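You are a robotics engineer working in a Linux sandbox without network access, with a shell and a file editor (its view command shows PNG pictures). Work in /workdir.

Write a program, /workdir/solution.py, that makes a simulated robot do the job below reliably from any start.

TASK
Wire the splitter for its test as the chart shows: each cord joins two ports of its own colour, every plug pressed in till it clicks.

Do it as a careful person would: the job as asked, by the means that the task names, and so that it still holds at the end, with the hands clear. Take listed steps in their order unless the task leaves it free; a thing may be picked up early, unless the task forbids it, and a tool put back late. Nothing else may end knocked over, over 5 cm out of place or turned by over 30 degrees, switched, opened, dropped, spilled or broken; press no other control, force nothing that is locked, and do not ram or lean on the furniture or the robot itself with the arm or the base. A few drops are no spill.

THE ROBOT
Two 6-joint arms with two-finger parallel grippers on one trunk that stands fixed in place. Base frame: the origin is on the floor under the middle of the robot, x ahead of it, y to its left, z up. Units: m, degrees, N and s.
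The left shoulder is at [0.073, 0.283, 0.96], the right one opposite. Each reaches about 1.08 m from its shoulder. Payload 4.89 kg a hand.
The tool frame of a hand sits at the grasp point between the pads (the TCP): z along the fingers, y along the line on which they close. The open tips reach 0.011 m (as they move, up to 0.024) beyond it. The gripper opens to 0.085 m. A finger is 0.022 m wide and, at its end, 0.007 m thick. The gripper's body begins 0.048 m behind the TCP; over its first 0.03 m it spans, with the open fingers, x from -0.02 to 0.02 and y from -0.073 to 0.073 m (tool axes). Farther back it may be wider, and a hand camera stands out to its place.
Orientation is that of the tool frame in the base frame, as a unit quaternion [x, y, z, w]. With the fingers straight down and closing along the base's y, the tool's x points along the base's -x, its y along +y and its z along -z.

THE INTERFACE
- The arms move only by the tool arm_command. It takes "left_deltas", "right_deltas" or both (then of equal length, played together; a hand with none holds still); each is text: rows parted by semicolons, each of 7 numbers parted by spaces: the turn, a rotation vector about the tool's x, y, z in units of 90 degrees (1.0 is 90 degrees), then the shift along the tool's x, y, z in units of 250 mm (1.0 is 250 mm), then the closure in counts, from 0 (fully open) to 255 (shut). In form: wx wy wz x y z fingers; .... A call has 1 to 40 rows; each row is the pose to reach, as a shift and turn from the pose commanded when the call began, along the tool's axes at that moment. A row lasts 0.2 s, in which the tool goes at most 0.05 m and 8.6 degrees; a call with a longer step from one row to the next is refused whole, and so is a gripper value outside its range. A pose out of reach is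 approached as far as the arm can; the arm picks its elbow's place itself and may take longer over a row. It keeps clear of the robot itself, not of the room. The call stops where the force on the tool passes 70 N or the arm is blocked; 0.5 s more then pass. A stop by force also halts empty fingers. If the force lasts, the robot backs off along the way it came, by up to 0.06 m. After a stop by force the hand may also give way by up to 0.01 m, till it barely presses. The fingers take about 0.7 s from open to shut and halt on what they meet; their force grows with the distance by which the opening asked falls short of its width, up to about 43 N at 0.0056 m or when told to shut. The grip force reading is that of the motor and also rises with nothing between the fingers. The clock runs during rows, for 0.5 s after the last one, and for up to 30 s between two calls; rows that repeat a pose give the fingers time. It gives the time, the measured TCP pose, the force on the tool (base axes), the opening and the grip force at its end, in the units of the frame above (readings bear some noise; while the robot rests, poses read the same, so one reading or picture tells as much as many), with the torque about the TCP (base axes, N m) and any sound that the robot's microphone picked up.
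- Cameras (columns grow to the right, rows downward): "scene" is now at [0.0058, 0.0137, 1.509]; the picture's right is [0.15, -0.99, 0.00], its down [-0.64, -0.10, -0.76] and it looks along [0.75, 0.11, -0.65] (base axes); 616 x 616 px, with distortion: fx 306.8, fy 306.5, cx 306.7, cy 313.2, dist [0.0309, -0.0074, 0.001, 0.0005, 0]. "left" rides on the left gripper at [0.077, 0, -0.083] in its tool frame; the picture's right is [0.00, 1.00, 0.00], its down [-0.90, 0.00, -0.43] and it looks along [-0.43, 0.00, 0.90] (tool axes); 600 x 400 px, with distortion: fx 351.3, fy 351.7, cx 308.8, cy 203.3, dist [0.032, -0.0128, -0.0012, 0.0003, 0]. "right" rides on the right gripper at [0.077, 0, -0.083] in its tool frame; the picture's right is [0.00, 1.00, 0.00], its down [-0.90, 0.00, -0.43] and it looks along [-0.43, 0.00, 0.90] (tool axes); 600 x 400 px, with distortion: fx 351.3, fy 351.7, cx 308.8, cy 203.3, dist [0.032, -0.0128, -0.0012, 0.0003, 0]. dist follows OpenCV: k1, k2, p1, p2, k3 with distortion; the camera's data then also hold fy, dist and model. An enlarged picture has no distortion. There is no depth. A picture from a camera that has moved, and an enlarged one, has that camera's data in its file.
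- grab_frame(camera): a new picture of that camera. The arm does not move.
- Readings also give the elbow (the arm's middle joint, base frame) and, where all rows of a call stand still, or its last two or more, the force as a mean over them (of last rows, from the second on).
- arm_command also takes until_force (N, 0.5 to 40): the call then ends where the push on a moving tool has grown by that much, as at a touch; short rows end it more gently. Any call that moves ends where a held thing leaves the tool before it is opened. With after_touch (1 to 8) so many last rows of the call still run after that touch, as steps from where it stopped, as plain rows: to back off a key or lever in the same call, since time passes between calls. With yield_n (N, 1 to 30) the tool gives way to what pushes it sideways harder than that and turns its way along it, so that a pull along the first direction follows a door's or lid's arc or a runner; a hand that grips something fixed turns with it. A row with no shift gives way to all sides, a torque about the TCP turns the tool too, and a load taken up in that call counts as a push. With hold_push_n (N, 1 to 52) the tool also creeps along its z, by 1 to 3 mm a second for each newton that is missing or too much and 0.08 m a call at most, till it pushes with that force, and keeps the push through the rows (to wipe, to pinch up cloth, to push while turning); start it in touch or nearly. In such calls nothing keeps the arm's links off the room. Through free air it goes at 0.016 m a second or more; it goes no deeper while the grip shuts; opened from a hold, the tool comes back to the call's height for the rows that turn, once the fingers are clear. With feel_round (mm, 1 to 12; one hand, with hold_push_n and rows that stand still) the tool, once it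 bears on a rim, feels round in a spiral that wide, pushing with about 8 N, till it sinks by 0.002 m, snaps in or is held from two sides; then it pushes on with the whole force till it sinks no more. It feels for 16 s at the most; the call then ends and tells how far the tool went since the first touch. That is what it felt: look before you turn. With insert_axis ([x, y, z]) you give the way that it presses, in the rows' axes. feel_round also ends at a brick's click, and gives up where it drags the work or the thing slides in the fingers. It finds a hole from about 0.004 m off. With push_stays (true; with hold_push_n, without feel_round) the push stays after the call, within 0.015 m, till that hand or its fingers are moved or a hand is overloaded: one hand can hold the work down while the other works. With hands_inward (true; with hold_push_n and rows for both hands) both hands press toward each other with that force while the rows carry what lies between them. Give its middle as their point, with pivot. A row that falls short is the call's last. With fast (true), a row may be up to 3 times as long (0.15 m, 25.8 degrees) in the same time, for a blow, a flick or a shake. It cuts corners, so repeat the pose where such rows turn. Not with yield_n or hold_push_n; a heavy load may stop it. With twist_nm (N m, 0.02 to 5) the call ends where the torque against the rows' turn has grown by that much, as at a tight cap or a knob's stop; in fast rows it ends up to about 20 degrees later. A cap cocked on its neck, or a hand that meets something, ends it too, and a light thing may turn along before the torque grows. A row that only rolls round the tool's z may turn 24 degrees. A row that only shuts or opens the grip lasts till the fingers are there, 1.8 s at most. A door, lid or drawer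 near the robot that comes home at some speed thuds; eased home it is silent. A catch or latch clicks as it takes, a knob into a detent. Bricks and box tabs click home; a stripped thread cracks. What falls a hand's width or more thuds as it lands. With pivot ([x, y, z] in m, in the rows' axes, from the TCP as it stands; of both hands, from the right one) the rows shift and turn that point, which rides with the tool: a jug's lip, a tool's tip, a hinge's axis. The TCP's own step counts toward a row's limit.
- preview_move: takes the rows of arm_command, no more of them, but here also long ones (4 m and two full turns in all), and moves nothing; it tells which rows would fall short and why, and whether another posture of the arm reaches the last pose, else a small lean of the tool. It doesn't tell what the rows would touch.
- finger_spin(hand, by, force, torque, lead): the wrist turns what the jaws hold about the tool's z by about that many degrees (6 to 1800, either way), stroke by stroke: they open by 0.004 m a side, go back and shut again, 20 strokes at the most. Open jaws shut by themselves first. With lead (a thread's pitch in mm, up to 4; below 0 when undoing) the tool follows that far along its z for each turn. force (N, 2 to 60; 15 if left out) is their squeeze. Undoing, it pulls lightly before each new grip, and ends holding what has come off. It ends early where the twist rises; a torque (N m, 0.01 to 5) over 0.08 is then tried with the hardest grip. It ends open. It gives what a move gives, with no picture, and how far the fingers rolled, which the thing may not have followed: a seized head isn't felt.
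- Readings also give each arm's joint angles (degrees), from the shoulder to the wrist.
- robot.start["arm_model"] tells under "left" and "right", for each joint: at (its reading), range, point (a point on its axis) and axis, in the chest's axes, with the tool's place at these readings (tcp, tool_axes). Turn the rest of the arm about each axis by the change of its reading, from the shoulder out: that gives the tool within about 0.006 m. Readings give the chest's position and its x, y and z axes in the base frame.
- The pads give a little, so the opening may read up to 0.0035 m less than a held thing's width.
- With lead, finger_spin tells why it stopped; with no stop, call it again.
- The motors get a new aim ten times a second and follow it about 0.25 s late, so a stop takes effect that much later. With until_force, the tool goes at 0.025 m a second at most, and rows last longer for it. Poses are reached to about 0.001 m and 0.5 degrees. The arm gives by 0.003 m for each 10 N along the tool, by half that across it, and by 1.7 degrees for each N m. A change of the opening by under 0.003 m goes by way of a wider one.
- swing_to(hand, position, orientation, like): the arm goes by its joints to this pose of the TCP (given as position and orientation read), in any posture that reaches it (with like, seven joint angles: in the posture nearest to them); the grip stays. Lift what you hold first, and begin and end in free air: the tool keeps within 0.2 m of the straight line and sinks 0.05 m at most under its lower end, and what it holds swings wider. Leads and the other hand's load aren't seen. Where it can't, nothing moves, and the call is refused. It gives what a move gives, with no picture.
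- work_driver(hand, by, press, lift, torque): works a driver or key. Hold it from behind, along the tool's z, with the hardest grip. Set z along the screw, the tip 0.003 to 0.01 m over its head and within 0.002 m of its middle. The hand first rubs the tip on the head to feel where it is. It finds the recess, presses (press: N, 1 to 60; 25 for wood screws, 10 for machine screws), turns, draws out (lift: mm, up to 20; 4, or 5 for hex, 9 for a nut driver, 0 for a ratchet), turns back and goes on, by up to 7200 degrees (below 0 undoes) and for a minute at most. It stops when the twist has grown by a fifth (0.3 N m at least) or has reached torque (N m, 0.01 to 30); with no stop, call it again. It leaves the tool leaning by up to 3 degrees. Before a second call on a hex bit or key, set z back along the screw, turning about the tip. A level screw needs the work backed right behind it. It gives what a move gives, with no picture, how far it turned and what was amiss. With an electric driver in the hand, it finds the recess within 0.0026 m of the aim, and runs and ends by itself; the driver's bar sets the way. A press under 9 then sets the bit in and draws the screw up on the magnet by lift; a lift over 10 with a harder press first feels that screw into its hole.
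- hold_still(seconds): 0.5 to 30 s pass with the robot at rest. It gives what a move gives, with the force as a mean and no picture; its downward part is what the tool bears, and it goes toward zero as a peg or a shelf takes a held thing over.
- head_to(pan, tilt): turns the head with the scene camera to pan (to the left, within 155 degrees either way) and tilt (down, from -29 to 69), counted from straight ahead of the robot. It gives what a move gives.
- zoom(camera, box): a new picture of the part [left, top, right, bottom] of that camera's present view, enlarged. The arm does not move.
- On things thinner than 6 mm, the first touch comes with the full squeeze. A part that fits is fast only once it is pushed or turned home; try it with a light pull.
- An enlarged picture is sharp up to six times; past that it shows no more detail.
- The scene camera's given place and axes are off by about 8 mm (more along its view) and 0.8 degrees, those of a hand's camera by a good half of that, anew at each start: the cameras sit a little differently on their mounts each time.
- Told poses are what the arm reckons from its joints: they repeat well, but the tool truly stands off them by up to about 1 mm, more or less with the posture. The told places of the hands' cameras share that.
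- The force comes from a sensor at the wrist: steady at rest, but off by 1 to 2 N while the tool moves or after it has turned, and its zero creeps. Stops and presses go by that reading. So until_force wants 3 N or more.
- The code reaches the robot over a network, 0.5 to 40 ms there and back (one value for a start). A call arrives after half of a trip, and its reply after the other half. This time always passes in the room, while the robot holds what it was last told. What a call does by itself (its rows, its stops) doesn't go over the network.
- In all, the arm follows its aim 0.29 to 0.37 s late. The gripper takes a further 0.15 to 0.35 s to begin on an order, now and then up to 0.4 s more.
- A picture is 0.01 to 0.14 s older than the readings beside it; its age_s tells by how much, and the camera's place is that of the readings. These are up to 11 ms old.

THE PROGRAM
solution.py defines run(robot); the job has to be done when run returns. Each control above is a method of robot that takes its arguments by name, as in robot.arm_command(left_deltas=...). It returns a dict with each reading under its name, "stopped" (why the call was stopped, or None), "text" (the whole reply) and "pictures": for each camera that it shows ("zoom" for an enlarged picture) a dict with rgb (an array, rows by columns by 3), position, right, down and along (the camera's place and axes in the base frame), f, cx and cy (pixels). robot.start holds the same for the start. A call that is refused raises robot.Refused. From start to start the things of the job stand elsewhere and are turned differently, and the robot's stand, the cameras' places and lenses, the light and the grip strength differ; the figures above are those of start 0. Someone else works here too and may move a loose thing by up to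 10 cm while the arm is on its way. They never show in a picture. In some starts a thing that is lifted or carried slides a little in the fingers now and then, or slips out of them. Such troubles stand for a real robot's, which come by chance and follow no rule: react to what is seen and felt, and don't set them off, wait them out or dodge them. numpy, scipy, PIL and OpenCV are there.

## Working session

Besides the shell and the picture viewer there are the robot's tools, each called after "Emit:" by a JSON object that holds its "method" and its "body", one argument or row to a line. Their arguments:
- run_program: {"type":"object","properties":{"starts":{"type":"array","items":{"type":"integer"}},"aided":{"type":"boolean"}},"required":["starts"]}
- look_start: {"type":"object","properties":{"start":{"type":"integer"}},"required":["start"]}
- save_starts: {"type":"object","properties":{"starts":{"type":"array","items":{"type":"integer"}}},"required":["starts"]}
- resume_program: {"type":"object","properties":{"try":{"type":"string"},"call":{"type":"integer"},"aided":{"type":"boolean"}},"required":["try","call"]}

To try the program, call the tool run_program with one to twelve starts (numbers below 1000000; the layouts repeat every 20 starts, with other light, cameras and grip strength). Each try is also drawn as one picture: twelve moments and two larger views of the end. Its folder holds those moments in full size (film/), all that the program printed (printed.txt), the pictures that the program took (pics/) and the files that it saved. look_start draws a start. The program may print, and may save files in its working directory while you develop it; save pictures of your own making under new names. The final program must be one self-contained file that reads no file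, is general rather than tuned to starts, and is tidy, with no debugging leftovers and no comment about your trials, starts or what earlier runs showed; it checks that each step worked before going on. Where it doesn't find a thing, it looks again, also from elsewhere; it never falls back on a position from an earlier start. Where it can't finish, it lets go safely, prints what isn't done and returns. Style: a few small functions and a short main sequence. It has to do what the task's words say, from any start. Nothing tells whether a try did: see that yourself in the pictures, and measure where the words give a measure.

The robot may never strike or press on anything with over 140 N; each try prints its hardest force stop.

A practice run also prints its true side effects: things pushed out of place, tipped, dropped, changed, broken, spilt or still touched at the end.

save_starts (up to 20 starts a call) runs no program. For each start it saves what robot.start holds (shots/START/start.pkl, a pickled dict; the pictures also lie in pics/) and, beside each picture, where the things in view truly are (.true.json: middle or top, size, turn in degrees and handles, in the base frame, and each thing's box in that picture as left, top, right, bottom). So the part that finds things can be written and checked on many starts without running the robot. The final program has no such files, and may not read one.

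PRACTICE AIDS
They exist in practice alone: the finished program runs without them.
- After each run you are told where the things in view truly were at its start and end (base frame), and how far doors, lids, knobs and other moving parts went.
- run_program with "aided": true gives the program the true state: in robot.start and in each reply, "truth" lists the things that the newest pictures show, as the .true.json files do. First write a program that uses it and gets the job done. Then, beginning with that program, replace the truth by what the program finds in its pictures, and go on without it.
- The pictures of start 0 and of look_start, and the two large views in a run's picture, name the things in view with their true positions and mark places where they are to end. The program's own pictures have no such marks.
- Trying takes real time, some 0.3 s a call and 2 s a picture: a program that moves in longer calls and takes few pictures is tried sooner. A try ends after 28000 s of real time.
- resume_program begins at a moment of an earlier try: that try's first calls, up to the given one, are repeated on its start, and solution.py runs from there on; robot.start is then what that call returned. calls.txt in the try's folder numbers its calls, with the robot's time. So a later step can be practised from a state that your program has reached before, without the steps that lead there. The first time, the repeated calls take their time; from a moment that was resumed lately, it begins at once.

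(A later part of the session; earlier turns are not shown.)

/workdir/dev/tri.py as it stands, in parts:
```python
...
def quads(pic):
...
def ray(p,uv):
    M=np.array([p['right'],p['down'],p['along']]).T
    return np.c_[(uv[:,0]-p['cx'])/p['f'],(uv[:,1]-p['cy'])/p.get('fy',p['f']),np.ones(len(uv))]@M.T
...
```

Emit:
{"method": "run_program", "body": {
  "starts": [0]
}}

```text
start 0: the program ran to its end; ended at 23 s after 30 calls; force stops 0; side effects: none; picture: runs/004_start0/film.png
truly, at the start (base frame, m): yellow test cord middle [0.611, 0.271, 0.742]; yellow test plug middle [0.632, 0.144, 0.745], turned 164.0 degrees; yellow test plug middle [0.666, 0.155, 0.745], turned 172.0 degrees; yellow test cord middle [0.72, 0.355, 0.743]; yellow test plug middle [0.684, 0.235, 0.745], turned -89.0 degrees; yellow test plug middle [0.726, 0.224, 0.745], turned -97.0 degrees; blue test cord middle [0.775, -0.036, 0.742]; blue test plug middle [0.776, 0.093, 0.745], turned 127.0 degrees; blue test plug middle [0.811, 0.087, 0.745], turned 143.0 degrees; orange test cord middle [0.658, -0.159, 0.742]; orange test plug middle [0.647, -0.031, 0.745], turned 88.0 degrees; orange test plug middle [0.683, -0.033, 0.745], turned 80.0 degrees; green test cord middle [0.742, -0.103, 0.742]; green test plug middle [0.748, 0.025, 0.745], turned 78.0 degrees; green test plug middle [0.783, 0.018, 0.745], turned 79.0 degrees; brown test cord middle [0.708, 0.276, 0.742]
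truly, at the end (base frame, m): yellow test cord middle [0.699, 0.254, 0.754]; yellow test plug middle [0.625, 0.144, 0.744], turned 158.0 degrees; yellow test plug middle [0.771, 0.179, 0.747], turned -68.0 degrees; yellow test cord middle [0.72, 0.355, 0.743]; yellow test plug middle [0.684, 0.235, 0.745], turned -89.0 degrees; yellow test plug middle [0.726, 0.224, 0.745], turned -97.0 degrees; blue test cord middle [0.775, -0.036, 0.742]; blue test plug middle [0.776, 0.093, 0.745], turned 127.0 degrees; blue test plug middle [0.811, 0.087, 0.745], turned 143.0 degrees; orange test cord middle [0.658, -0.159, 0.742]; orange test plug middle [0.647, -0.031, 0.745], turned 88.0 degrees; orange test plug middle [0.683, -0.033, 0.745], turned 80.0 degrees; green test cord middle [0.742, -0.103, 0.742]; green test plug middle [0.748, 0.025, 0.745], turned 78.0 degrees; green test plug middle [0.783, 0.018, 0.745], turned 79.0 degrees; brown test cord middle [0.708, 0.276, 0.742]
, 0.1637, 0.7637] [0.1, -0.6, 0.7] 0.0216 0.1 [-5.9, 44.5, 0.0, 113.7, 170.2, 41.1, 106.0] ["left joints allow a turn about the tool's z of: [280.0, -70.0]", "stopped in row 1 (left hand): the force on the tool changed by as much as was asked; the commanded pose now lies on the row's line, as far along as the tool got"]
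10.2 None [0.6636, 0.1637, 0.765] [0.4, 0.1, -0.4] 0.0216 0.1 [-5.8, 44.5, 0.0, 113.9, 170.8, 41.2, 106.0] ["left joints allow a turn about the tool's z of: [280.0, -70.0]"]
11.6 None [0.6636, 0.1637, 0.765] [0.3, 0.0, -0.5] 0.0084 43.3 [-5.8, 44.5, 0.0, 113.9, 170.8, 41.1, 106.0] ["left joints allow a turn about the tool's z of: [280.0, -70.0]"]
13.0 None [0.6624, 0.1638, 0.8652] [0.5, -0.1, -1.0] 0.0084 42.9 [-5.9, 31.3, 0.0, 114.2, 157.2, 41.0, 105.5] ["left joints allow a turn about the tool's z of: [280.0, -70.0]"]
16.4 None [0.7605, 0.2198, 0.8806] [-1.1, -2.3, 6.7] 0.0084 42.6 [15.8, 53.5, 0.0, 52.1, 81.7, 122.9, 129.3] ["left joints allow a turn about the tool's z of: [300.0, -40.0]"]
18.1 None [0.795, 0.2137, 0.8729] [-0.5, -2.9, 6.3] 0.0084 42.9 [12.7, 77.6, 0.0, 3.2, 47.2, 112.9, 150.0] ['left hand out of reach, approached as far as the arm can: row 4 (row 4: joint 3 at its end (1 is at the shoulder); short by 0.009 m and 6.0 degrees)', "left joints allow a turn about the tool's z of: [320.0, -20.0]"]
19.1 None [0.7928, 0.2125, 0.8725] [-0.1, -2.2, 5.8] 0.0084 42.9 [12.6, 78.5, 0.0, 1.2, 45.8, 112.1, 151.3] ['left hand out of reach, approached as far as the arm can: row 1 (row 1: joint 3 at its end (1 is at the shoulder); short by 0.007 m and 5.0 degrees)', "left joints allow a turn about the tool's z of: [320.0, -20.0]"]
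19.9 None [0.7879, 0.2094, 0.8671] [-0.1, -2.8, 5.4] 0.0084 42.4 [12.3, 78.8, 0.0, 1.2, 45.4, 110.1, 153.8] ['left hand out of reach, approached as far as the arm can: row 1 (row 1: joint 3 at its end (1 is at the shoulder); short by 0.007 m and 4.0 degrees)', "left joints allow a turn about the tool's z of: [320.0, -20.0]"]
21.4 None [0.7878, 0.2094, 0.8672] [0.1, -2.8, 5.7] 0.0351 0.1 [12.3, 78.8, 0.0, 1.2, 45.3, 110.1, 153.9] ["left joints allow a turn about the tool's z of: [320.0, -20.0]"]
23.1 None [0.7298, 0.1775, 0.9226] [0.0, -2.8, 4.8] 0.0351 0.0 [10.1, 66.3, 0.0, 17.7, 44.4, 92.9, 175.4] ['left hand out of reach, approached as far as the arm can: row 5 (row 5: joint 6 at its end (1 is at the shoulder); short by 0.022 m and 8.0 degrees)', "left joints allow a turn about the tool's z of: [350.0, 0.0]"]
```

```bash
cd /workdir; cat > dev/mont.py <<'E'
import sys,cv2,numpy as np,glob,os
d=sys.argv[1]; cols=int(sys.argv[2]); W=int(sys.argv[3]); names=sys.argv[4:]
if not os.path.isdir(d): d=sorted(glob.glob('/workdir/runs/*'))[-1] if d=='last' else glob.glob(f'/workdir/runs/{d}*')[0]
fs=[]
for n in names: fs+=sorted(glob.glob(f'{d}/{n}.png')+glob.glob(f'{d}/{n}.jpg'))
H=W*2//3; ims=[]
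for f in fs:
    im=cv2.imread(f); s=min(W/im.shape[1],H/im.shape[0]); im=cv2.resize(im,None,fx=s,fy=s,interpolation=cv2.INTER_AREA)
    c=np.zeros((H,W,3),np.uint8); c[:im.shape[0],:im.shape[1]]=im[:H,:W]
    cv2.putText(c,os.path.basename(f)[:-4],(3,14),0,.5,(255,255,0),1); ims.append(c)
while len(ims)%cols: ims.append(np.zeros((H,W,3),np.uint8))
cv2.imwrite('/tmp/m.png',np.vstack([np.hstack(ims[i:i+cols]) for i in range(0,len(ims),cols)]))
E
python3 dev/mont.py last 3 520 l0 h0 h1 r0 r1 r2 r3 r4 s3
```

```text
(no output)
```

View /tmp/m.png

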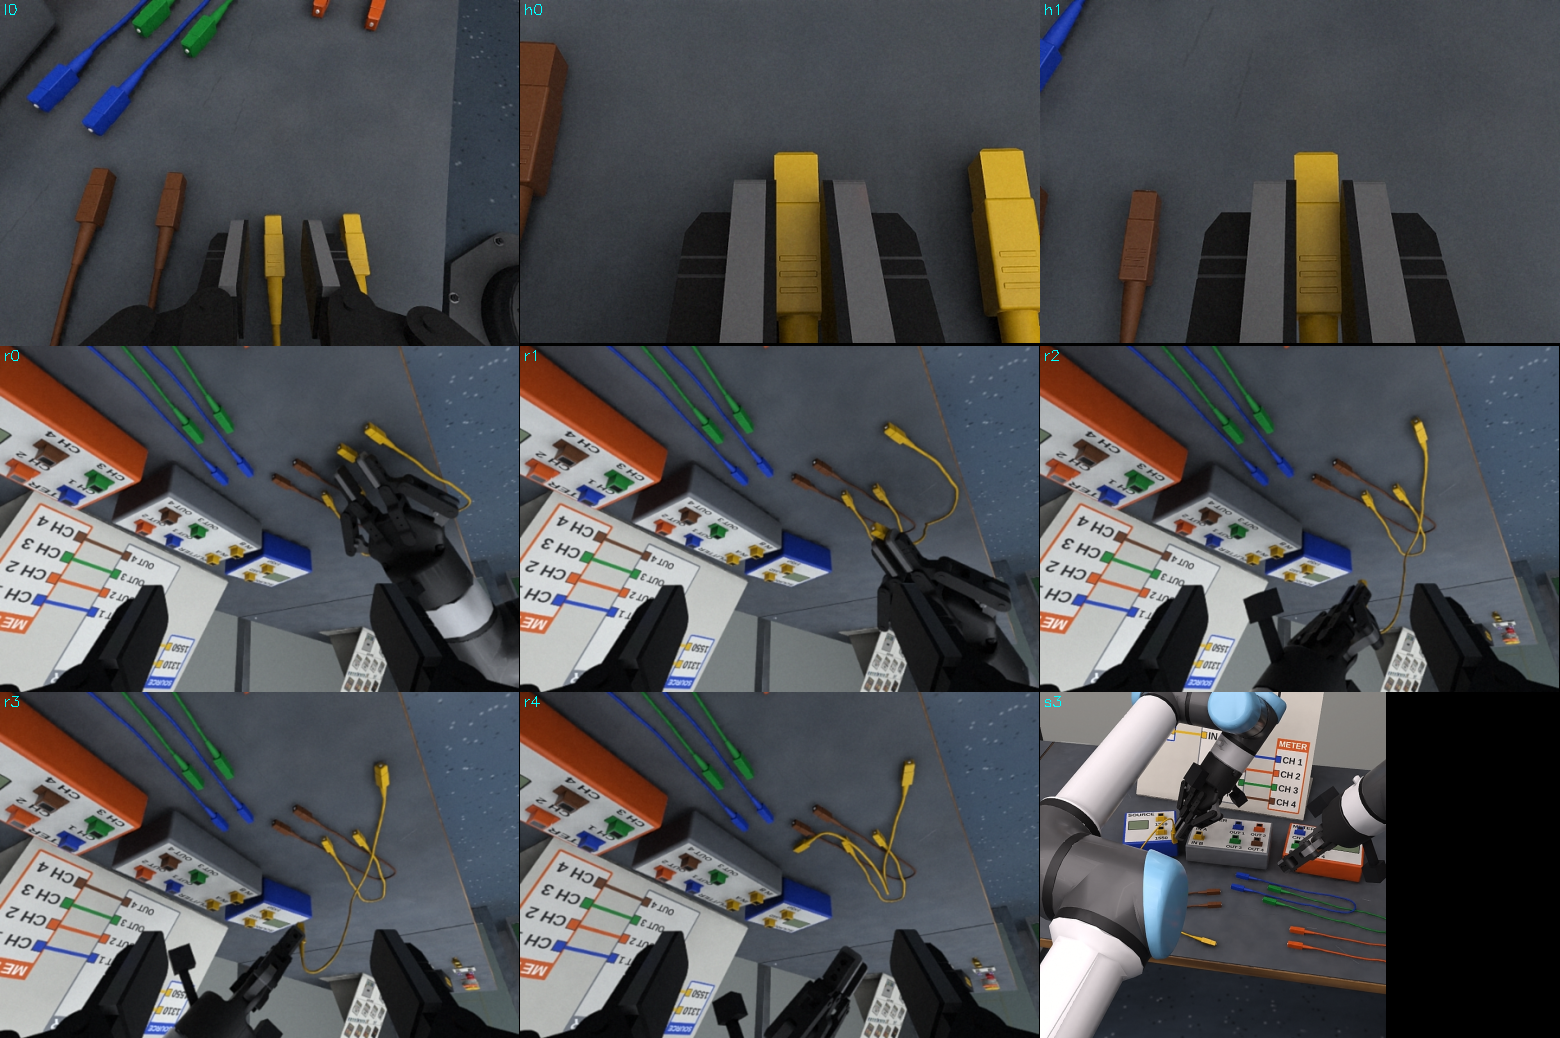

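```bash
cd /workdir; cat > dev/ba0.py <<'E'
import sys; sys.path.insert(0,'dev')
exec(open('dev/tri.py').read().split('for k in range(5)')[0])
P0=np.array([[0.923,0.2035],[0.923,0.1235],[0.923,0.0755],[0.873,0.2035],[0.873,0.1235],[0.873,0.0755]])
obs=[]
for k in range(5):
    p,st=pickle.load(open(f'runs/003_start0/z{k}.pkl','rb'))
    for q in quads(p):
        r=ray(p,q); X=p['position']+r*((0.803-p['position'][2])/r[:,2:]); c=X.mean(0)
        i=np.argmin(np.linalg.norm(P0-c[:2],axis=1))
        for uv,x in zip(q,X): obs.append((p,i,np.sign(x-c)[:2],uv))
def res(v):
    o=[]
    for p,i,s,uv in obs:
        M=np.array([p['right'],p['down'],p['along']]).T
        C=p['position']+M@v[:3]; M=M@Rot.from_rotvec(v[3:6]).as_matrix()
        X=np.r_[v[9+2*i:11+2*i]+s*v[7:9]/2,v[6]]
        c=(X-C)@M; o+=list((c[:2]/c[2]*p['f']+[p['cx'],p['cy']]-uv)*c[2]/p['f']*1e3)
    return np.r_[o,v[:3]/0.004*.1,v[3:6]/0.008*.1]
s=least_squares(res,np.r_[np.zeros(6),0.803,.009,.0106,P0.ravel()],x_scale=.001)
print(s.x[:3]*1e3,np.degrees(s.x[3:6]),s.x[6:9],s.x[9:].reshape(-1,2).round(4),np.std(s.fun))
E
python3 dev/ba0.py
python3 - <<'E'
import pickle,numpy as np
for i in (0,1,5):
    d=pickle.load(open(f'/workdir/shots/{i}/start.pkl','rb'))
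    for h in ('left','right'):
        m=d['arm_model'][h]; P=np.array(m['point']); A=np.array(m['axis'])
        print(h,P[0],'d', (P[3]-P[0])@A[1],(P[5]-P[0])@A[1],'a2',np.linalg.norm(np.cross(P[3]-P[1],A[1])),'a3',np.linalg.norm(np.cross(P[4]-P[3],A[1])),'d5',(P[6]-P[5])@A[5],'d6',np.linalg.norm(np.cross(np.array(m['tcp'])-P[5],A[5])))
    print({k:v for k,v in d['pictures']['left'].items() if k in('f','fy','cx','cy','dist')})
E
```

```text
[-4.02430871 -1.21138699  3.97169299] [ 0.44309945  0.19527284 -0.53719044] [0.80209121 0.00868068 0.01037106] [[0.9164 0.1989]
 [0.9168 0.121 ]
 [0.9171 0.075 ]
 [0.8685 0.1988]
 [0.8689 0.1207]
 [0.8691 0.0747]] 0.14115687943655672
left [0.06 0.42 0.  ] d -0.006959629999999992 -0.1339706 a2 0.42501550354947737 a3 0.3919839373762128 d5 0.10001974000000002 d6 0.24209965416327342
right [ 0.06 -0.42  0.  ] d 0.007020149999999968 0.13402442999999997 a2 0.4250385789467535 a3 0.39203204633113997 d5 -0.10001010000000003 d6 0.2420402350376263
{'f': 351.3, 'cx': 308.8, 'cy': 203.3, 'fy': 351.7, 'dist': array([ 0.032 , -0.0128, -0.0012,  0.0003,  0.    ])}
left [0.06 0.42 0.  ] d -0.0070361599999999936 -0.1340266 a2 0.4250352051911785 a3 0.39200581661780176 d5 0.10005366000000009 d6 0.24207412296241246
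right [ 0.06 -0.42  0.  ] d 0.007003929999999983 0.13396996 a2 0.4250447241587235 a3 0.39198464427199325 d5 -0.10002686000000005 d6 0.24205386471598295
{'f': 351.3, 'cx': 308.8, 'cy': 203.3, 'fy': 351.7, 'dist': array([ 0.032 , -0.0128, -0.0012,  0.0003,  0.    ])}
left [0.06 0.42 0.  ] d -0.007027559999999974 -0.13402008 a2 0.4249458800146115 a3 0.3919673519620814 d5 0.10005637000000007 d6 0.24204506841490717
right [ 0.06 -0.42  0.  ] d 0.006955899999999961 0.13402209999999998 a2 0.42498304762344674 a3 0.3920011927703506 d5 -0.09998769999999997 d6 0.24204627372532217
{'f': 351.3, 'cx': 308.8, 'cy': 203.3, 'fy': 351.7, 'dist': array([ 0.032 , -0.0128, -0.0012,  0.0003,  0.    ])}
```

```bash
cd /workdir; cat > dev/kin.py <<'E'
import itertools
import cv2
import numpy as np
from scipy import ndimage
from scipy.optimize import least_squares
from scipy.spatial.transform import Rotation

UP = np.array([0.0, 0.0, 1.0])
SIDE = {"left": 1, "right": -1}
OTHER = {"left": "right", "right": "left"}
UPPER_ARM, FOREARM, WRIST_OFFSET, WRIST_LINK, HAND_LENGTH = 0.425, 0.392, 0.134, 0.100, 0.242
JOINT_LOW = np.array([-120, -60, 12, -60, 22, -170])
JOINT_HIGH = np.array([120, 105, 155, 250, 158, 170])
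CAMERA_AT = np.array([0.077, 0.0, -0.083])
CAMERA_ALONG = np.array([-0.4305, 0.0, 0.9026])
TIP = 0.024


def unit(v):
    v = np.asarray(v, float)
    return v / np.linalg.norm(v)


def turn(axis, degrees):
    return Rotation.from_rotvec(unit(axis) * np.radians(degrees)).as_matrix()


def heading(degrees):
    return np.array([np.cos(np.radians(degrees)), np.sin(np.radians(degrees)), 0.0])


def frame(p, z, x):
    """Pose at p with the given z axis and its x axis as near to x as can be."""
    z = unit(z)
    x = unit(x - z * (x @ z))
    pose = np.eye(4)
    pose[:3] = np.c_[x, np.cross(z, x), z, p]
    return pose


def shifted(pose, by):
    pose = pose.copy()
    pose[:3, 3] += by
    return pose


def apply(pose, points):
    return np.asarray(points) @ pose[:3, :3].T + pose[:3, 3]


def angle_between(a, b):
    return np.degrees(Rotation.from_matrix(a[:3, :3].T @ b[:3, :3]).magnitude())


def solve_arm(hand, pose):
    """Joint angles, the arm's corner points and the wrist axis for a tool pose; None out of reach."""
    side, x, z = SIDE[hand], pose[:3, 0], pose[:3, 2]
    base = np.array([0.06, 0.42 * side, 0.96])
    wrist = pose[:3, 3] - HAND_LENGTH * z
    d = wrist - base
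    yaw = np.arctan2(d[1], d[0]) + side * np.arcsin(WRIST_OFFSET / np.hypot(d[0], d[1]))
    ahead, across = heading(np.degrees(yaw)), heading(np.degrees(yaw) + 90)
    link = unit(np.cross(z, across))
    knuckle = wrist - WRIST_LINK * link
    r, h = (knuckle - base) @ ahead, knuckle[2] - base[2]
    bend = (r * r + h * h - UPPER_ARM ** 2 - FOREARM ** 2) / (2 * UPPER_ARM * FOREARM)
    if abs(bend) > 1:
        return None
    bend = np.arccos(bend)
    lift = np.arctan2(r, h) - np.arctan2(FOREARM * np.sin(bend), UPPER_ARM + FOREARM * np.cos(bend))
    joints = np.degrees([-side * yaw, lift, bend, lift + bend + np.arctan2(link[2], link @ ahead),
                         np.arccos(-side * z @ across), side * np.arctan2(np.cross(link, x) @ z, -link @ x)])
    elbow = base + UPPER_ARM * (np.sin(lift) * ahead + np.cos(lift) * UP)
    return joints, np.array([elbow, base + r * ahead + h * UP, knuckle, wrist]), link


def joint_margin(hand, pose):
    arm = solve_arm(hand, pose)
    return -99.0 if arm is None else min((arm[0] - JOINT_LOW).min(), (JOINT_HIGH - arm[0]).min())


def path(hand, start, goal, step=0.04, swing=7.0):
    """Poses along a straight line; the last joint never passes through its stop."""
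    arms = solve_arm(hand, start), solve_arm(hand, goal)
    if arms[0] is None or arms[1] is None:
        return None
    rolls = arms[0][0][5], arms[1][0][5]
    z0, z1 = start[:3, 2], goal[:3, 2]
    count = int(max(1, np.ceil(np.linalg.norm(goal[:3, 3] - start[:3, 3]) / step),
                    np.ceil(angle_between(start, goal) / swing)))
    while True:
        poses = [start]
        for t in np.arange(1, count) / count:
            pose = frame((1 - t) * start[:3, 3] + t * goal[:3, 3], (1 - t) * z0 + t * z1, np.array([0.3, 0.5, 0.1]))
            arm = solve_arm(hand, pose)
            if arm is None:
                return None
            roll = (1 - t) * rolls[0] + t * rolls[1]
            pose[:3, :3] = turn(pose[:3, 2], SIDE[hand] * (arm[0][5] - roll)) @ pose[:3, :3]
            poses.append(pose)
        poses.append(goal)
        worst = max(angle_between(a, b) for a, b in zip(poses, poses[1:]))
        if worst <= swing + 0.5:
            return poses[1:]
        if count > 150:
            return None
        count = int(np.ceil(count * worst / swing))


HAND_BALLS = np.array([[0, 0.03, -0.04, 0.022], [0, -0.03, -0.04, 0.022], [0, 0.035, -0.07, 0.026],
                       [0, -0.035, -0.07, 0.026], [0, 0, -0.07, 0.028], [0, 0, -0.11, 0.042], [0, 0, -0.15, 0.042],
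                       [0, 0, -0.195, 0.045], [0, 0, -0.25, 0.06], [0.081, 0, -0.092, 0.026], [0.05, 0, -0.11, 0.02]])


def arm_balls(hand, pose):
    """Spheres (x, y, z, radius) that cover the hand behind its fingers, the wrist and the forearm."""
    corners = solve_arm(hand, pose)[1]
    links = [np.linspace(corners[i], corners[i + 1], n) for i, n in enumerate((8, 3, 2))]
    links = np.vstack(links)
    return np.vstack([np.c_[apply(pose, HAND_BALLS[:, :3]), HAND_BALLS[:, 3]], np.c_[links, np.full(len(links), 0.062)]])


def gap(a, b):
    return (np.linalg.norm(a[:, None, :3] - b[None, :, :3], axis=2) - a[:, None, 3] - b[None, :, 3]).min()
E
cat > dev/t_kin.py <<'E'
exec(open('dev/kin.py').read())
import pickle
np.set_printoptions(precision=3,suppress=True,linewidth=150)
for k in range(9):
    p,st=pickle.load(open(f'runs/003_start0/z{k}.pkl','rb'))
    for h in ('left','right')[:1+(k==0)]:
        T=np.eye(4); T[:3,:3]=Rotation.from_quat(st[h+'_orientation']).as_matrix(); T[:3,3]=st[h+'_position']
        a=solve_arm(h,T); print(h,None if a is None else a[0].round(1),st[h+'_joint angles'])
for k in (0,2,4):
    p,st=pickle.load(open(f'runs/004_start0/r{k}.pkl','rb'))
    for h in ('left','right'):
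        T=np.eye(4); T[:3,:3]=Rotation.from_quat(st[h+'_orientation']).as_matrix(); T[:3,3]=st[h+'_position']
        a=solve_arm(h,T); print(h,None if a is None else a[0].round(1),st[h+'_joint angles'])
# plug frame: z = rearwards, y = wide, x = narrow
def hold_B(beta,s=0.017,x0=0.005):
    b=np.radians(beta)
    T=frame([0,0,0],[np.sin(b),0,-np.cos(b)],np.array([-1.,0,0]))
    return shifted(T,np.array([0,0,s])-T[:3,:3]@[x0,0,TIP])
for beta in (25,30,35,40):
    for x in (0.92,0.95):
        ys=[y for y in np.arange(-.4,.5,.01) if joint_margin('left',shifted(hold_B(beta),[x,y,0.86]))>0]
        print(beta,x,min(ys))
for x in (0.65,.7,.75,.8,.83):
    print(x,min(y for y in np.arange(-.4,.5,.01) if joint_margin('left',frame([x,y,0.80],-UP,heading(180)))>0))
E
python3 dev/t_kin.py
```

```text
left [10.6 66.8  4.2 62.5 88.4 10.5] [10.6, 66.9, 0.0, 3.9, 62.4, 88.4, 10.5]
right [-15.1  -8.4 111.4 103.   90.  -15.1] [-15.1, -8.4, 0.0, 111.4, 103.0, 90.0, -15.1]
left [10.6 66.2  5.9 63.6 88.4 10.5] [10.6, 66.4, 0.0, 5.6, 63.4, 88.4, 10.5]
left [  9.9  54.9  47.5 110.   84.4 -34.7] [9.9, 54.9, 0.0, 47.4, 109.9, 84.3, -34.7]
left [ 15.4  59.5  38.4 104.   97.1  50. ] [15.4, 59.5, 0.0, 38.3, 103.9, 97.0, 50.0]
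left [ 15.8  46.1  80.8 160.3  98.8  13. ] [15.8, 46.1, 0.0, 80.8, 160.4, 98.8, 13.0]
left [10.  51.5 63.7 89.9 86.2  9. ] [9.9, 51.5, 0.0, 63.7, 89.8, 86.2, 9.0]
left [ 21.5  46.8  73.7 104.4 110.  -50.4] [21.5, 46.8, 0.0, 73.6, 104.4, 110.0, -50.3]
left [ -1.3  32.4 110.5 150.8  61.7 -74.2] [-1.3, 32.4, 0.0, 110.4, 150.7, 61.7, -74.2]
left [ 22.   38.3 118.  189.6 111.9  30. ] [22.0, 38.3, 0.0, 118.0, 189.7, 112.0, 30.0]
left [ -5.8  43.1 113.9 168.9  41.1 106. ] [-5.9, 43.1, 0.0, 113.9, 168.9, 41.1, 106.0]
right [ 16.3  25.7 101.1 155.   69.4 -33.7] [16.3, 25.7, 0.0, 101.1, 155.0, 69.4, -33.7]
left [ 15.7  53.6  52.   81.6 122.8 129.3] [15.8, 53.5, 0.0, 52.1, 81.7, 122.9, 129.3]
right [ 16.3  25.7 101.1 155.   69.4 -33.7] [16.3, 25.7, 0.0, 101.1, 154.9, 69.4, -33.7]
left [ 10.1  66.2  17.7  44.4  92.9 175.5] [10.1, 66.3, 0.0, 17.7, 44.4, 92.9, 175.4]
right [ 16.3  25.7 101.1 155.   69.4 -33.7] [16.3, 25.7, 0.0, 101.1, 155.0, 69.4, -33.7]
25 0.92 -0.07999999999999974
25 0.95 -0.029999999999999694
30 0.92 -0.10999999999999976
30 0.95 -0.05999999999999972
35 0.92 -0.12999999999999978
35 0.95 -0.08999999999999975
40 0.92 -0.1499999999999998
40 0.95 -0.10999999999999976
0.65 -0.2799999999999999
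0.7 -0.22999999999999987
0.75 -0.17999999999999983
0.8 -0.11999999999999977
0.83 -0.07999999999999974
```

```bash
cd /workdir; cat > dev/rig.py <<'E'
import pickle
class Rig:
    def __init__(self, robot):
        self.robot, self.state, self.grip = robot, robot.start, {"left": 0, "right": 0}
        self.n = 0
    def pose(self, hand):
        pose = np.eye(4)
        pose[:3, :3] = Rotation.from_quat(self.state[hand + "_orientation"]).as_matrix()
        pose[:3, 3] = self.state[hand + "_position"]
        return pose
    def play(self, hand, poses, **options):
        for first in range(0, len(poses), 40):
            back = np.linalg.inv(self.pose(hand))
            rows = []
            for pose in poses[first:first + 40]:
                d = back @ pose
                row = np.r_[Rotation.from_matrix(d[:3, :3]).as_rotvec(degrees=True) / 90, d[:3, 3] / 0.25]
                rows.append(" ".join(f"{v:.5f}" for v in row) + f" {self.grip[hand]}")
            self.state = self.robot.arm_command(**{hand + "_deltas": "; ".join(rows)}, **options)
            r=self.state
            print(r['t'],hand,r['stopped'],r[hand+'_position'],'F',r[hand+'_force'],r[hand+'_opening'],r[hand+'_grasp_force'],[l for l in r['text'].split('\n') if not l.startswith(('left_','right_','chest','head','t:','left joints','right joints'))])
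            if self.state["stopped"]:
                break
        return self.state
    def move(self, hand, *goals, step=0.04, **options):
        poses = [self.pose(hand)]
        for goal in goals:
            poses += path(hand, poses[-1], goal, step)
        return self.play(hand, poses[1:], **options)
    def fingers(self, hand, closure):
        self.grip[hand] = closure
        return self.play(hand, [self.pose(hand)])
    def save(self,name,pic):
        name=f'{self.n:03d}_{name}'; self.n+=1
        pickle.dump(({k:v for k,v in pic.items() if k!='rgb'},{k:v for k,v in self.state.items() if k!='pictures'}),open(name+'.pkl','wb'))
        cv2.imwrite(name+'.png',pic['rgb'][...,::-1])
    def shot(self,cam,name):
        p=self.robot.grab_frame(camera=cam)['pictures'][cam]; self.save(name,p); return p
    def zoom(self,cam,box,name):
        p=self.robot.zoom(camera=cam,box=box)['pictures']['zoom']; self.save(name,p); return p

def hold_B(beta=30,s=0.017,x0=0.005):
    b=np.radians(beta)
    T=frame([0,0,0],[np.sin(b),0,-np.cos(b)],np.array([-1.,0,0]))
    return shifted(T,np.array([0,0,s])-T[:3,:3]@[x0,0,TIP])
FLIP=np.diag([-1.,-1,1,1])
def backed(pose,d): return shifted(pose,-d*pose[:3,2])
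def plan_handover(giver,holdA,A0,Bgoal,spot,top=1):
    taker=OTHER[giver]; out=[]
    for tilt,az in [(0,0)]+list(itertools.product((20,40,60),range(0,360,20))):
        axis=np.cos(np.radians(tilt))*UP+np.sin(np.radians(tilt))*heading(az)
        for roll in range(0,360,15):
            plug=frame(spot,axis,heading(roll)); A=plug@holdA
            ma=min(joint_margin(giver,A),joint_margin(giver,backed(A,0.06)))
            if ma<5: continue
            for flip in (np.eye(4),FLIP):
                B=plug@flip@hold_B()
                mb=min(joint_margin(taker,B),joint_margin(taker,backed(B,0.06)))
                if mb<5: continue
                a,b=arm_balls(giver,A),arm_balls(taker,B)
                g=gap(a,b); low=min((a[:,2]-a[:,3]).min(),(b[:,2]-b[:,3]).min())-0.74
                if g<0.01 or low<0.05: continue
                fall=-(plug@flip)[2,0]; side=abs(plug[2,1])
                ja=np.abs(solve_arm(giver,A)[0]-solve_arm(giver,A0)[0]).sum(); jb=np.abs(solve_arm(taker,B)[0]-solve_arm(taker,Bgoal)[0]).sum()
                cost=(ja+jb)/300-min(fall,0.5)*2+side-min(ma,mb,20)/20
                out.append((cost,tilt,az,roll,ma,mb,g,low,fall,side,ja,jb,A,B))
    out.sort(key=lambda o:o[0])
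    for o in out[:top]: print(np.round(o[:12],2),'zA',o[12][:3,2].round(2),'xA',o[12][:3,0].round(2),'zB',o[13][:3,2].round(2),'xB',o[13][:3,0].round(2))
    return out[0][12:] if out else None
E
cat > dev/t_h.py <<'E'
exec(open('dev/kin.py').read()); exec(open('dev/rig.py').read())
np.set_printoptions(precision=2,suppress=True,linewidth=200)
import time
for wide in (0,1):
  for cam in (1,-1):
    n=heading(90); plug=frame([0.68,-0.01,0.745],-n,UP if wide else np.cross(UP,n))
    A0=frame([0.68,-0.01,0.765],-UP,cam*n+heading(180)*1e-3)
    t=time.time(); print('wide',wide,'cam on nose side',cam)
    plan_handover('left',np.linalg.inv(plug)@A0,A0,shifted(hold_B(),[0.917,0.075,0.86]),[0.72,0.0,0.89],4); print(time.time()-t)
E
python3 dev/t_h.py
```

```text
wide 0 cam on nose side 1
[ -0.39  40.   280.   255.    22.86  25.39   0.04   0.08   0.55   0.33 171.24 212.07] zA [ 0.91 -0.24 -0.33] xA [-0.11  0.63 -0.77] zB [-0.3   0.18 -0.94] xB [0.29 0.95 0.09]
[ -0.38  60.   280.   270.    27.04  36.92   0.04   0.07   0.82   0.29 176.02 223.04] zA [ 0.96 -0.   -0.29] xA [-0.15  0.85 -0.5 ] zB [-0.25  0.48 -0.84] xB [0.14 0.88 0.46]
[ -0.34  60.   300.   150.    23.32  24.14   0.04   0.15   0.57   0.65 123.54 179.38] zA [-0.38 -0.65 -0.65] xA [-0.43  0.75 -0.5 ] zB [ 0.03  0.7  -0.72] xB [-0.93  0.29  0.24]
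[ -0.27  60.   320.   165.    15.06  27.42   0.04   0.14   0.63   0.59 105.88 162.4 ] zA [-0.21 -0.78 -0.59] xA [-0.66  0.56 -0.5 ] zB [-0.22  0.63 -0.75] xB [-0.95  0.03  0.3 ]
0.46207547187805176
wide 0 cam on nose side -1
[ -0.39  40.   280.   255.    21.47  25.39   0.04   0.08   0.55   0.33 171.24 212.07] zA [ 0.91 -0.24 -0.33] xA [ 0.11 -0.63  0.77] zB [-0.3   0.18 -0.94] xB [0.29 0.95 0.09]
[ -0.38  60.   280.   270.    27.04  36.92   0.04   0.07   0.82   0.29 176.02 223.04] zA [ 0.96 -0.   -0.29] xA [ 0.15 -0.85  0.5 ] zB [-0.25  0.48 -0.84] xB [0.14 0.88 0.46]
[ -0.34  60.   300.   150.    23.32  24.14   0.04   0.15   0.57   0.65 123.54 179.38] zA [-0.38 -0.65 -0.65] xA [ 0.43 -0.75  0.5 ] zB [ 0.03  0.7  -0.72] xB [-0.93  0.29  0.24]
[ -0.27  60.   320.   165.    15.06  27.42   0.04   0.14   0.63   0.59 105.88 162.4 ] zA [-0.21 -0.78 -0.59] xA [ 0.66 -0.56  0.5 ] zB [-0.22  0.63 -0.75] xB [-0.95  0.03  0.3 ]
0.4225883483886719
wide 1 cam on nose side 1
[ -1.04  60.   300.   120.    46.85  39.67   0.01   0.18   0.87   0.   106.19 183.11] zA [ 0.25 -0.43 -0.87] xA [-0.43  0.75 -0.5 ] zB [-0.25  0.43 -0.87] xB [-0.43  0.75  0.5 ]
[ -1.    40.     0.   180.    43.83  19.54   0.01   0.13   0.64   0.   202.98  90.44] zA [ 0.77 -0.   -0.64] xA [-0.64 -0.   -0.77] zB [-0.17 -0.   -0.98] xB [-0.98  0.    0.17]
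[ -0.94  40.   340.   165.    46.84  32.58   0.01   0.13   0.64   0.07 183.14 112.1 ] zA [ 0.75 -0.15 -0.64] xA [-0.6   0.22 -0.77] zB [-0.15  0.11 -0.98] xB [-0.96  0.24  0.17]
[ -0.9   40.   300.   120.    30.61  43.79   0.01   0.13   0.64   0.   166.34 163.72] zA [ 0.38 -0.66 -0.64] xA [-0.32  0.56 -0.77] zB [-0.09  0.15 -0.98] xB [-0.49  0.85  0.17]
0.40183353424072266
wide 1 cam on nose side -1
[  1.65  20.   280.   120.    17.62  21.46   0.07   0.08  -0.32   0.12 216.86 312.72] zA [ 0.51 -0.8  -0.32] xA [ 0.06 -0.34  0.94] zB [-0.31  0.69 -0.65] xB [ 0.41 -0.52 -0.75]
[  1.66  20.   260.   120.    17.1   22.16   0.07   0.06  -0.26   0.23 224.59 309.37] zA [ 0.53 -0.81 -0.26] xA [-0.06 -0.34  0.94] zB [-0.22  0.69 -0.69] xB [ 0.49 -0.53 -0.69]
[  1.74  20.   300.   120.    14.01  22.78   0.07   0.09  -0.34   0.   218.6  308.38] zA [ 0.47 -0.81 -0.34] xA [ 0.17 -0.3   0.94] zB [-0.38  0.66 -0.64] xB [ 0.32 -0.56 -0.77]
[  1.98  20.   240.    60.     9.41  30.34   0.07   0.15  -0.34   0.   255.82 274.92] zA [-0.47 -0.81 -0.34] xA [-0.17 -0.3   0.94] zB [ 0.38  0.66 -0.64] xB [-0.32 -0.56 -0.77]
0.35630202293395996
```

```bash
cd /workdir; cat > dev/e4.py <<'E'
def park(hand): return frame([0.55,0.38*SIDE[hand],1.0],-UP,heading(180))
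def do(g,A,centre,n,port,yaw=0,wide=False):
    B=OTHER[A]; n=unit(n)
    tip=np.array(centre)+0.0225*n
    plug=frame(tip,-n,UP if wide else np.cross(UP,n))
    A0=frame([tip[0],tip[1],0.765],-UP,n)
    g.grip[A]=190
    g.move(A,shifted(A0,0.1*UP),shifted(A0,0.012*UP))
    g.move(A,shifted(A0,-0.005*UP),until_force=4)
    g.move(A,shifted(g.pose(A),0.0015*UP))
    g.fingers(A,255)
    holdA=np.linalg.inv(plug)@g.pose(A)
    g.move(A,shifted(A0,0.1*UP))
    g.zoom(A,[210,170,410,370],'inA')
    P=frame(port,UP,heading(yaw)); Bgoal=shifted(P@hold_B(),0.05*UP)
    HA,HB=plan_handover(A,holdA,A0,Bgoal,[0.72,0.04,0.89])
    g.move(A,HA)
    g.grip[B]=170
    g.move(B,backed(HB,0.12),backed(HB,0.06))
    g.shot(B,'pre'); g.zoom('scene',[220,230,400,350],'pre_s')
    g.move(B,HB,step=0.015)
    g.zoom(B,[210,170,410,370],'at')
    g.fingers(B,255)
    g.fingers(A,170)
    g.move(A,backed(HA,0.06))
    g.zoom(B,[210,170,410,370],'inB'); g.shot(A,'inB_A')
    g.move(A,park(A))
    g.move(B,Bgoal)
    g.move(B,shifted(P@hold_B(),0.004*UP),step=0.015)
    g.zoom(B,[210,150,410,350],'over'); g.zoom('scene',[220,230,400,350],'over_s')
    ax=g.pose(B)[:3,:3].T@-UP
    r=g.play(B,[g.pose(B)]*3,hold_push_n=20,feel_round=4,insert_axis=list(ax)); print(r['text'])
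    g.zoom(B,[210,150,410,350],'in')
    g.fingers(B,190)
    g.move(B,backed(g.pose(B),0.08))
    g.shot(B,'done')
    g.move(B,park(B))
    g.zoom('scene',[220,230,400,350],'done_s')
def run(robot):
    g=Rig(robot)
    g.move('right',park('right'))
    do(g,'left',[0.683,-0.033,0.745],[0.05,1,0],[0.9171,0.075,0.802])
E
cat dev/kin.py dev/rig.py dev/e4.py > solution.py
```

```text
(no output)
```

Emit:
{"method": "run_program", "body": {
  "starts": [0]
}}

```text
start 0: the program ran to its end; ended at 46 s after 30 calls; force stops 0; side effects: none; picture: runs/005_start0/film.png
truly, at the start (base frame, m): yellow test cord middle [0.611, 0.271, 0.742]; yellow test plug middle [0.632, 0.144, 0.745], turned 164.0 degrees; yellow test plug middle [0.666, 0.155, 0.745], turned 172.0 degrees; yellow test cord middle [0.72, 0.355, 0.743]; yellow test plug middle [0.684, 0.235, 0.745], turned -89.0 degrees; yellow test plug middle [0.726, 0.224, 0.745], turned -97.0 degrees; blue test cord middle [0.775, -0.036, 0.742]; blue test plug middle [0.776, 0.093, 0.745], turned 127.0 degrees; blue test plug middle [0.811, 0.087, 0.745], turned 143.0 degrees; orange test cord middle [0.658, -0.159, 0.742]; orange test plug middle [0.647, -0.031, 0.745], turned 88.0 degrees; orange test plug middle [0.683, -0.033, 0.745], turned 80.0 degrees; green test cord middle [0.742, -0.103, 0.742]; green test plug middle [0.748, 0.025, 0.745], turned 78.0 degrees; green test plug middle [0.783, 0.018, 0.745], turned 79.0 degrees; brown test cord middle [0.708, 0.276, 0.742]
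truly, at the end (base frame, m): yellow test cord middle [0.611, 0.271, 0.742]; yellow test plug middle [0.632, 0.144, 0.745], turned 164.0 degrees; yellow test plug middle [0.666, 0.155, 0.745], turned 172.0 degrees; yellow test cord middle [0.72, 0.355, 0.743]; yellow test plug middle [0.684, 0.235, 0.745], turned -89.0 degrees; yellow test plug middle [0.726, 0.224, 0.745], turned -97.0 degrees; blue test cord middle [0.775, -0.036, 0.742]; blue test plug middle [0.776, 0.093, 0.745], turned 127.0 degrees; blue test plug middle [0.811, 0.087, 0.745], turned 143.0 degrees; orange test cord middle [0.832, -0.014, 0.79]; orange test plug middle [0.64, -0.019, 0.745], turned -144.0 degrees; orange test plug middle [0.917, 0.075, 0.813], turned 90.0 degrees; green test cord middle [0.742, -0.103, 0.742]; green test plug middle [0.748, 0.025, 0.745], turned 80.0 degrees; green test plug middle [0.783, 0.018, 0.745], turned 78.0 degrees; brown test cord middle [0.708, 0.276, 0.742]
0e-01  1.7897e+02  2.1840e+02] zA [ 0.96 -0.   -0.29] xA [-0.15  0.85 -0.5 ] zB [-0.25  0.48 -0.84] xB [0.14 0.88 0.46]
15.6 left None [0.6999, 0.0405, 0.8964] F [1.7, -3.5, 5.6] 0.0084 43.0 []
19.6 right None [0.7434, -0.019, 0.967] F [-0.6, 3.4, 1.8] 0.028 0.1 []
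21.4 right None [0.7277, 0.0098, 0.9165] F [-1.1, 3.3, 2.0] 0.028 0.0 []
22.9 right None [0.7277, 0.0098, 0.9164] F [-0.7, 3.5, 2.1] 0.0099 42.8 []
24.2 left None [0.6998, 0.0405, 0.8965] F [2.2, -2.6, 5.6] 0.028 0.2 []
25.3 left None [0.6435, 0.04, 0.9127] F [2.6, -2.5, 5.4] 0.0284 0.1 []
29.5 left None [0.5505, 0.3802, 1.0013] F [4.7, -1.8, -1.2] 0.028 0.0 []
33.8 right None [0.9088, 0.0749, 0.8917] F [0.2, -1.5, -0.3] 0.0099 42.8 []
35.3 right None [0.9095, 0.0752, 0.8464] F [0.7, -1.0, -0.2] 0.0099 42.3 []
39.4 right stopped in row 3 (right hand): it sank and bears again, or is held from two sides; the commanded pose is now the measured one [0.9092, 0.075, 0.8309] F [1.0, -0.7, 3.0] 0.0099 42.9 ['the right tool went since the first touch: [-0.0005, -0.0001, -0.0076]', 'heard: snap', 'stopped in row 3 (right hand): it sank and bears again, or is held from two sides; the commanded pose is now the measured one']
t: 39.4
left_position: [0.5504, 0.3799, 1.0014]
left_orientation: [0.003, 1.0, 0.001, 0.001]
left_force: [3.9, -1.4, -0.3]
left_mean force: [4.43, -1.34, -0.68]
left_torque: [0.31, 0.72, -0.12]
left_opening: 0.028
left_grasp_force: 0.1
left_joint angles: [-11.1, 1.0, 0.0, 110.2, 111.3, 90.1, -11.4]
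left_elbow: [0.069, 0.415, 1.3851]
right_position: [0.9092, 0.075, 0.8309]
right_orientation: [-0.001, 0.963, 0.002, 0.268]
right_force: [1.0, -0.7, 3.0]
right_mean force: [-0.11, -1.03, 7.71]
right_torque: [0.07, 0.12, 0.09]
right_opening: 0.0099
right_grasp_force: 42.9
right_joint angles: [25.5, 71.1, 0.0, 34.9, 134.6, 102.7, 22.3]
right_elbow: [0.4198, -0.24, 1.0979]
right joints allow a turn about the tool's z of: [150.0, -190.0]
the right tool went since the first touch: [-0.0005, -0.0001, -0.0076]
chest position: [-0.0002, 0.0001, 0.96]
chest axes: [[1.0, 0.0, 0.0001], [0.0, 1.0, 0.0], [-0.0001, 0.0, 1.0]]
head pan, tilt: [8.5, 40.3]
heard: snap
stopped in row 3 (right hand): it sank and bears again, or is held from two sides; the commanded pose is now the measured one
40.9 right None [0.9096, 0.0753, 0.83] F [0.0, -0.5, -0.2] 0.0216 0.0 []
42.0 right None [0.8685, 0.075, 0.8992] F [0.6, -0.9, 0.2] 0.0216 0.0 []
45.8 right None [0.5492, -0.3788, 1.0015] F [0.0, 0.2, -0.7] 0.0216 0.1 []
```

```bash
cd /workdir; cut -c1-330 runs/005*/printed.txt | grep -v '^left_\|^right_\|^chest' | head -30; python3 dev/mont.py last 4 460 '0*'
```

```text
2.1 right None [0.5496, -0.38, 1.0002] F [0.2, 0.3, 0.5] 0.0853 0.0 []
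6.2 left None [0.6837, -0.0106, 0.777] F [-4.6, 0.9, 0.8] 0.0216 0.0 []
7.8 left stopped in row 1 (left hand): the force on the tool changed by as much as was asked; the commanded pose now lies on the row's line, as far along as the tool got [0.6845, -0.0107, 0.764] F [-0.2, 0.1, 1.1] 0.0216 0.1 ["stopped in row 1 (left hand): the force on the tool changed by as much as was asked; the commanded pose
8.6 left None [0.6842, -0.0106, 0.7655] F [0.2, -0.1, 0.2] 0.0216 0.0 []
10.1 left None [0.6843, -0.0106, 0.7655] F [0.2, -0.2, 0.4] 0.0084 42.6 []
11.4 left None [0.6838, -0.0107, 0.8644] F [0.1, 0.0, -0.6] 0.0084 42.8 []
[-3.9000e-01  6.0000e+01  2.8000e+02  2.7000e+02  2.2770e+01  3.6420e+01
  4.0000e-02  7.0000e-02  8.2000e-01  2.9000e-01  1.7897e+02  2.1840e+02] zA [ 0.96 -0.   -0.29] xA [-0.15  0.85 -0.5 ] zB [-0.25  0.48 -0.84] xB [0.14 0.88 0.46]
15.6 left None [0.6999, 0.0405, 0.8964] F [1.7, -3.5, 5.6] 0.0084 43.0 []
19.6 right None [0.7434, -0.019, 0.967] F [-0.6, 3.4, 1.8] 0.028 0.1 []
21.4 right None [0.7277, 0.0098, 0.9165] F [-1.1, 3.3, 2.0] 0.028 0.0 []
22.9 right None [0.7277, 0.0098, 0.9164] F [-0.7, 3.5, 2.1] 0.0099 42.8 []
24.2 left None [0.6998, 0.0405, 0.8965] F [2.2, -2.6, 5.6] 0.028 0.2 []
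25.3 left None [0.6435, 0.04, 0.9127] F [2.6, -2.5, 5.4] 0.0284 0.1 []
29.5 left None [0.5505, 0.3802, 1.0013] F [4.7, -1.8, -1.2] 0.028 0.0 []
33.8 right None [0.9088, 0.0749, 0.8917] F [0.2, -1.5, -0.3] 0.0099 42.8 []
35.3 right None [0.9095, 0.0752, 0.8464] F [0.7, -1.0, -0.2] 0.0099 42.3 []
39.4 right stopped in row 3 (right hand): it sank and bears again, or is held from two sides; the commanded pose is now the measured one [0.9092, 0.075, 0.8309] F [1.0, -0.7, 3.0] 0.0099 42.9 ['the right tool went since the first touch: [-0.0005, -0.0001, -0.0076]', 'heard: snap', 'stopped in row 3 (right hand): it sank and bear
t: 39.4
right joints allow a turn about the tool's z of: [150.0, -190.0]
the right tool went since the first touch: [-0.0005, -0.0001, -0.0076]
head pan, tilt: [8.5, 40.3]
heard: snap
stopped in row 3 (right hand): it sank and bears again, or is held from two sides; the commanded pose is now the measured one
40.9 right None [0.9096, 0.0753, 0.83] F [0.0, -0.5, -0.2] 0.0216 0.0 []
42.0 right None [0.8685, 0.075, 0.8992] F [0.6, -0.9, 0.2] 0.0216 0.0 []
45.8 right None [0.5492, -0.3788, 1.0015] F [0.0, 0.2, -0.7] 0.0216 0.1 []
```

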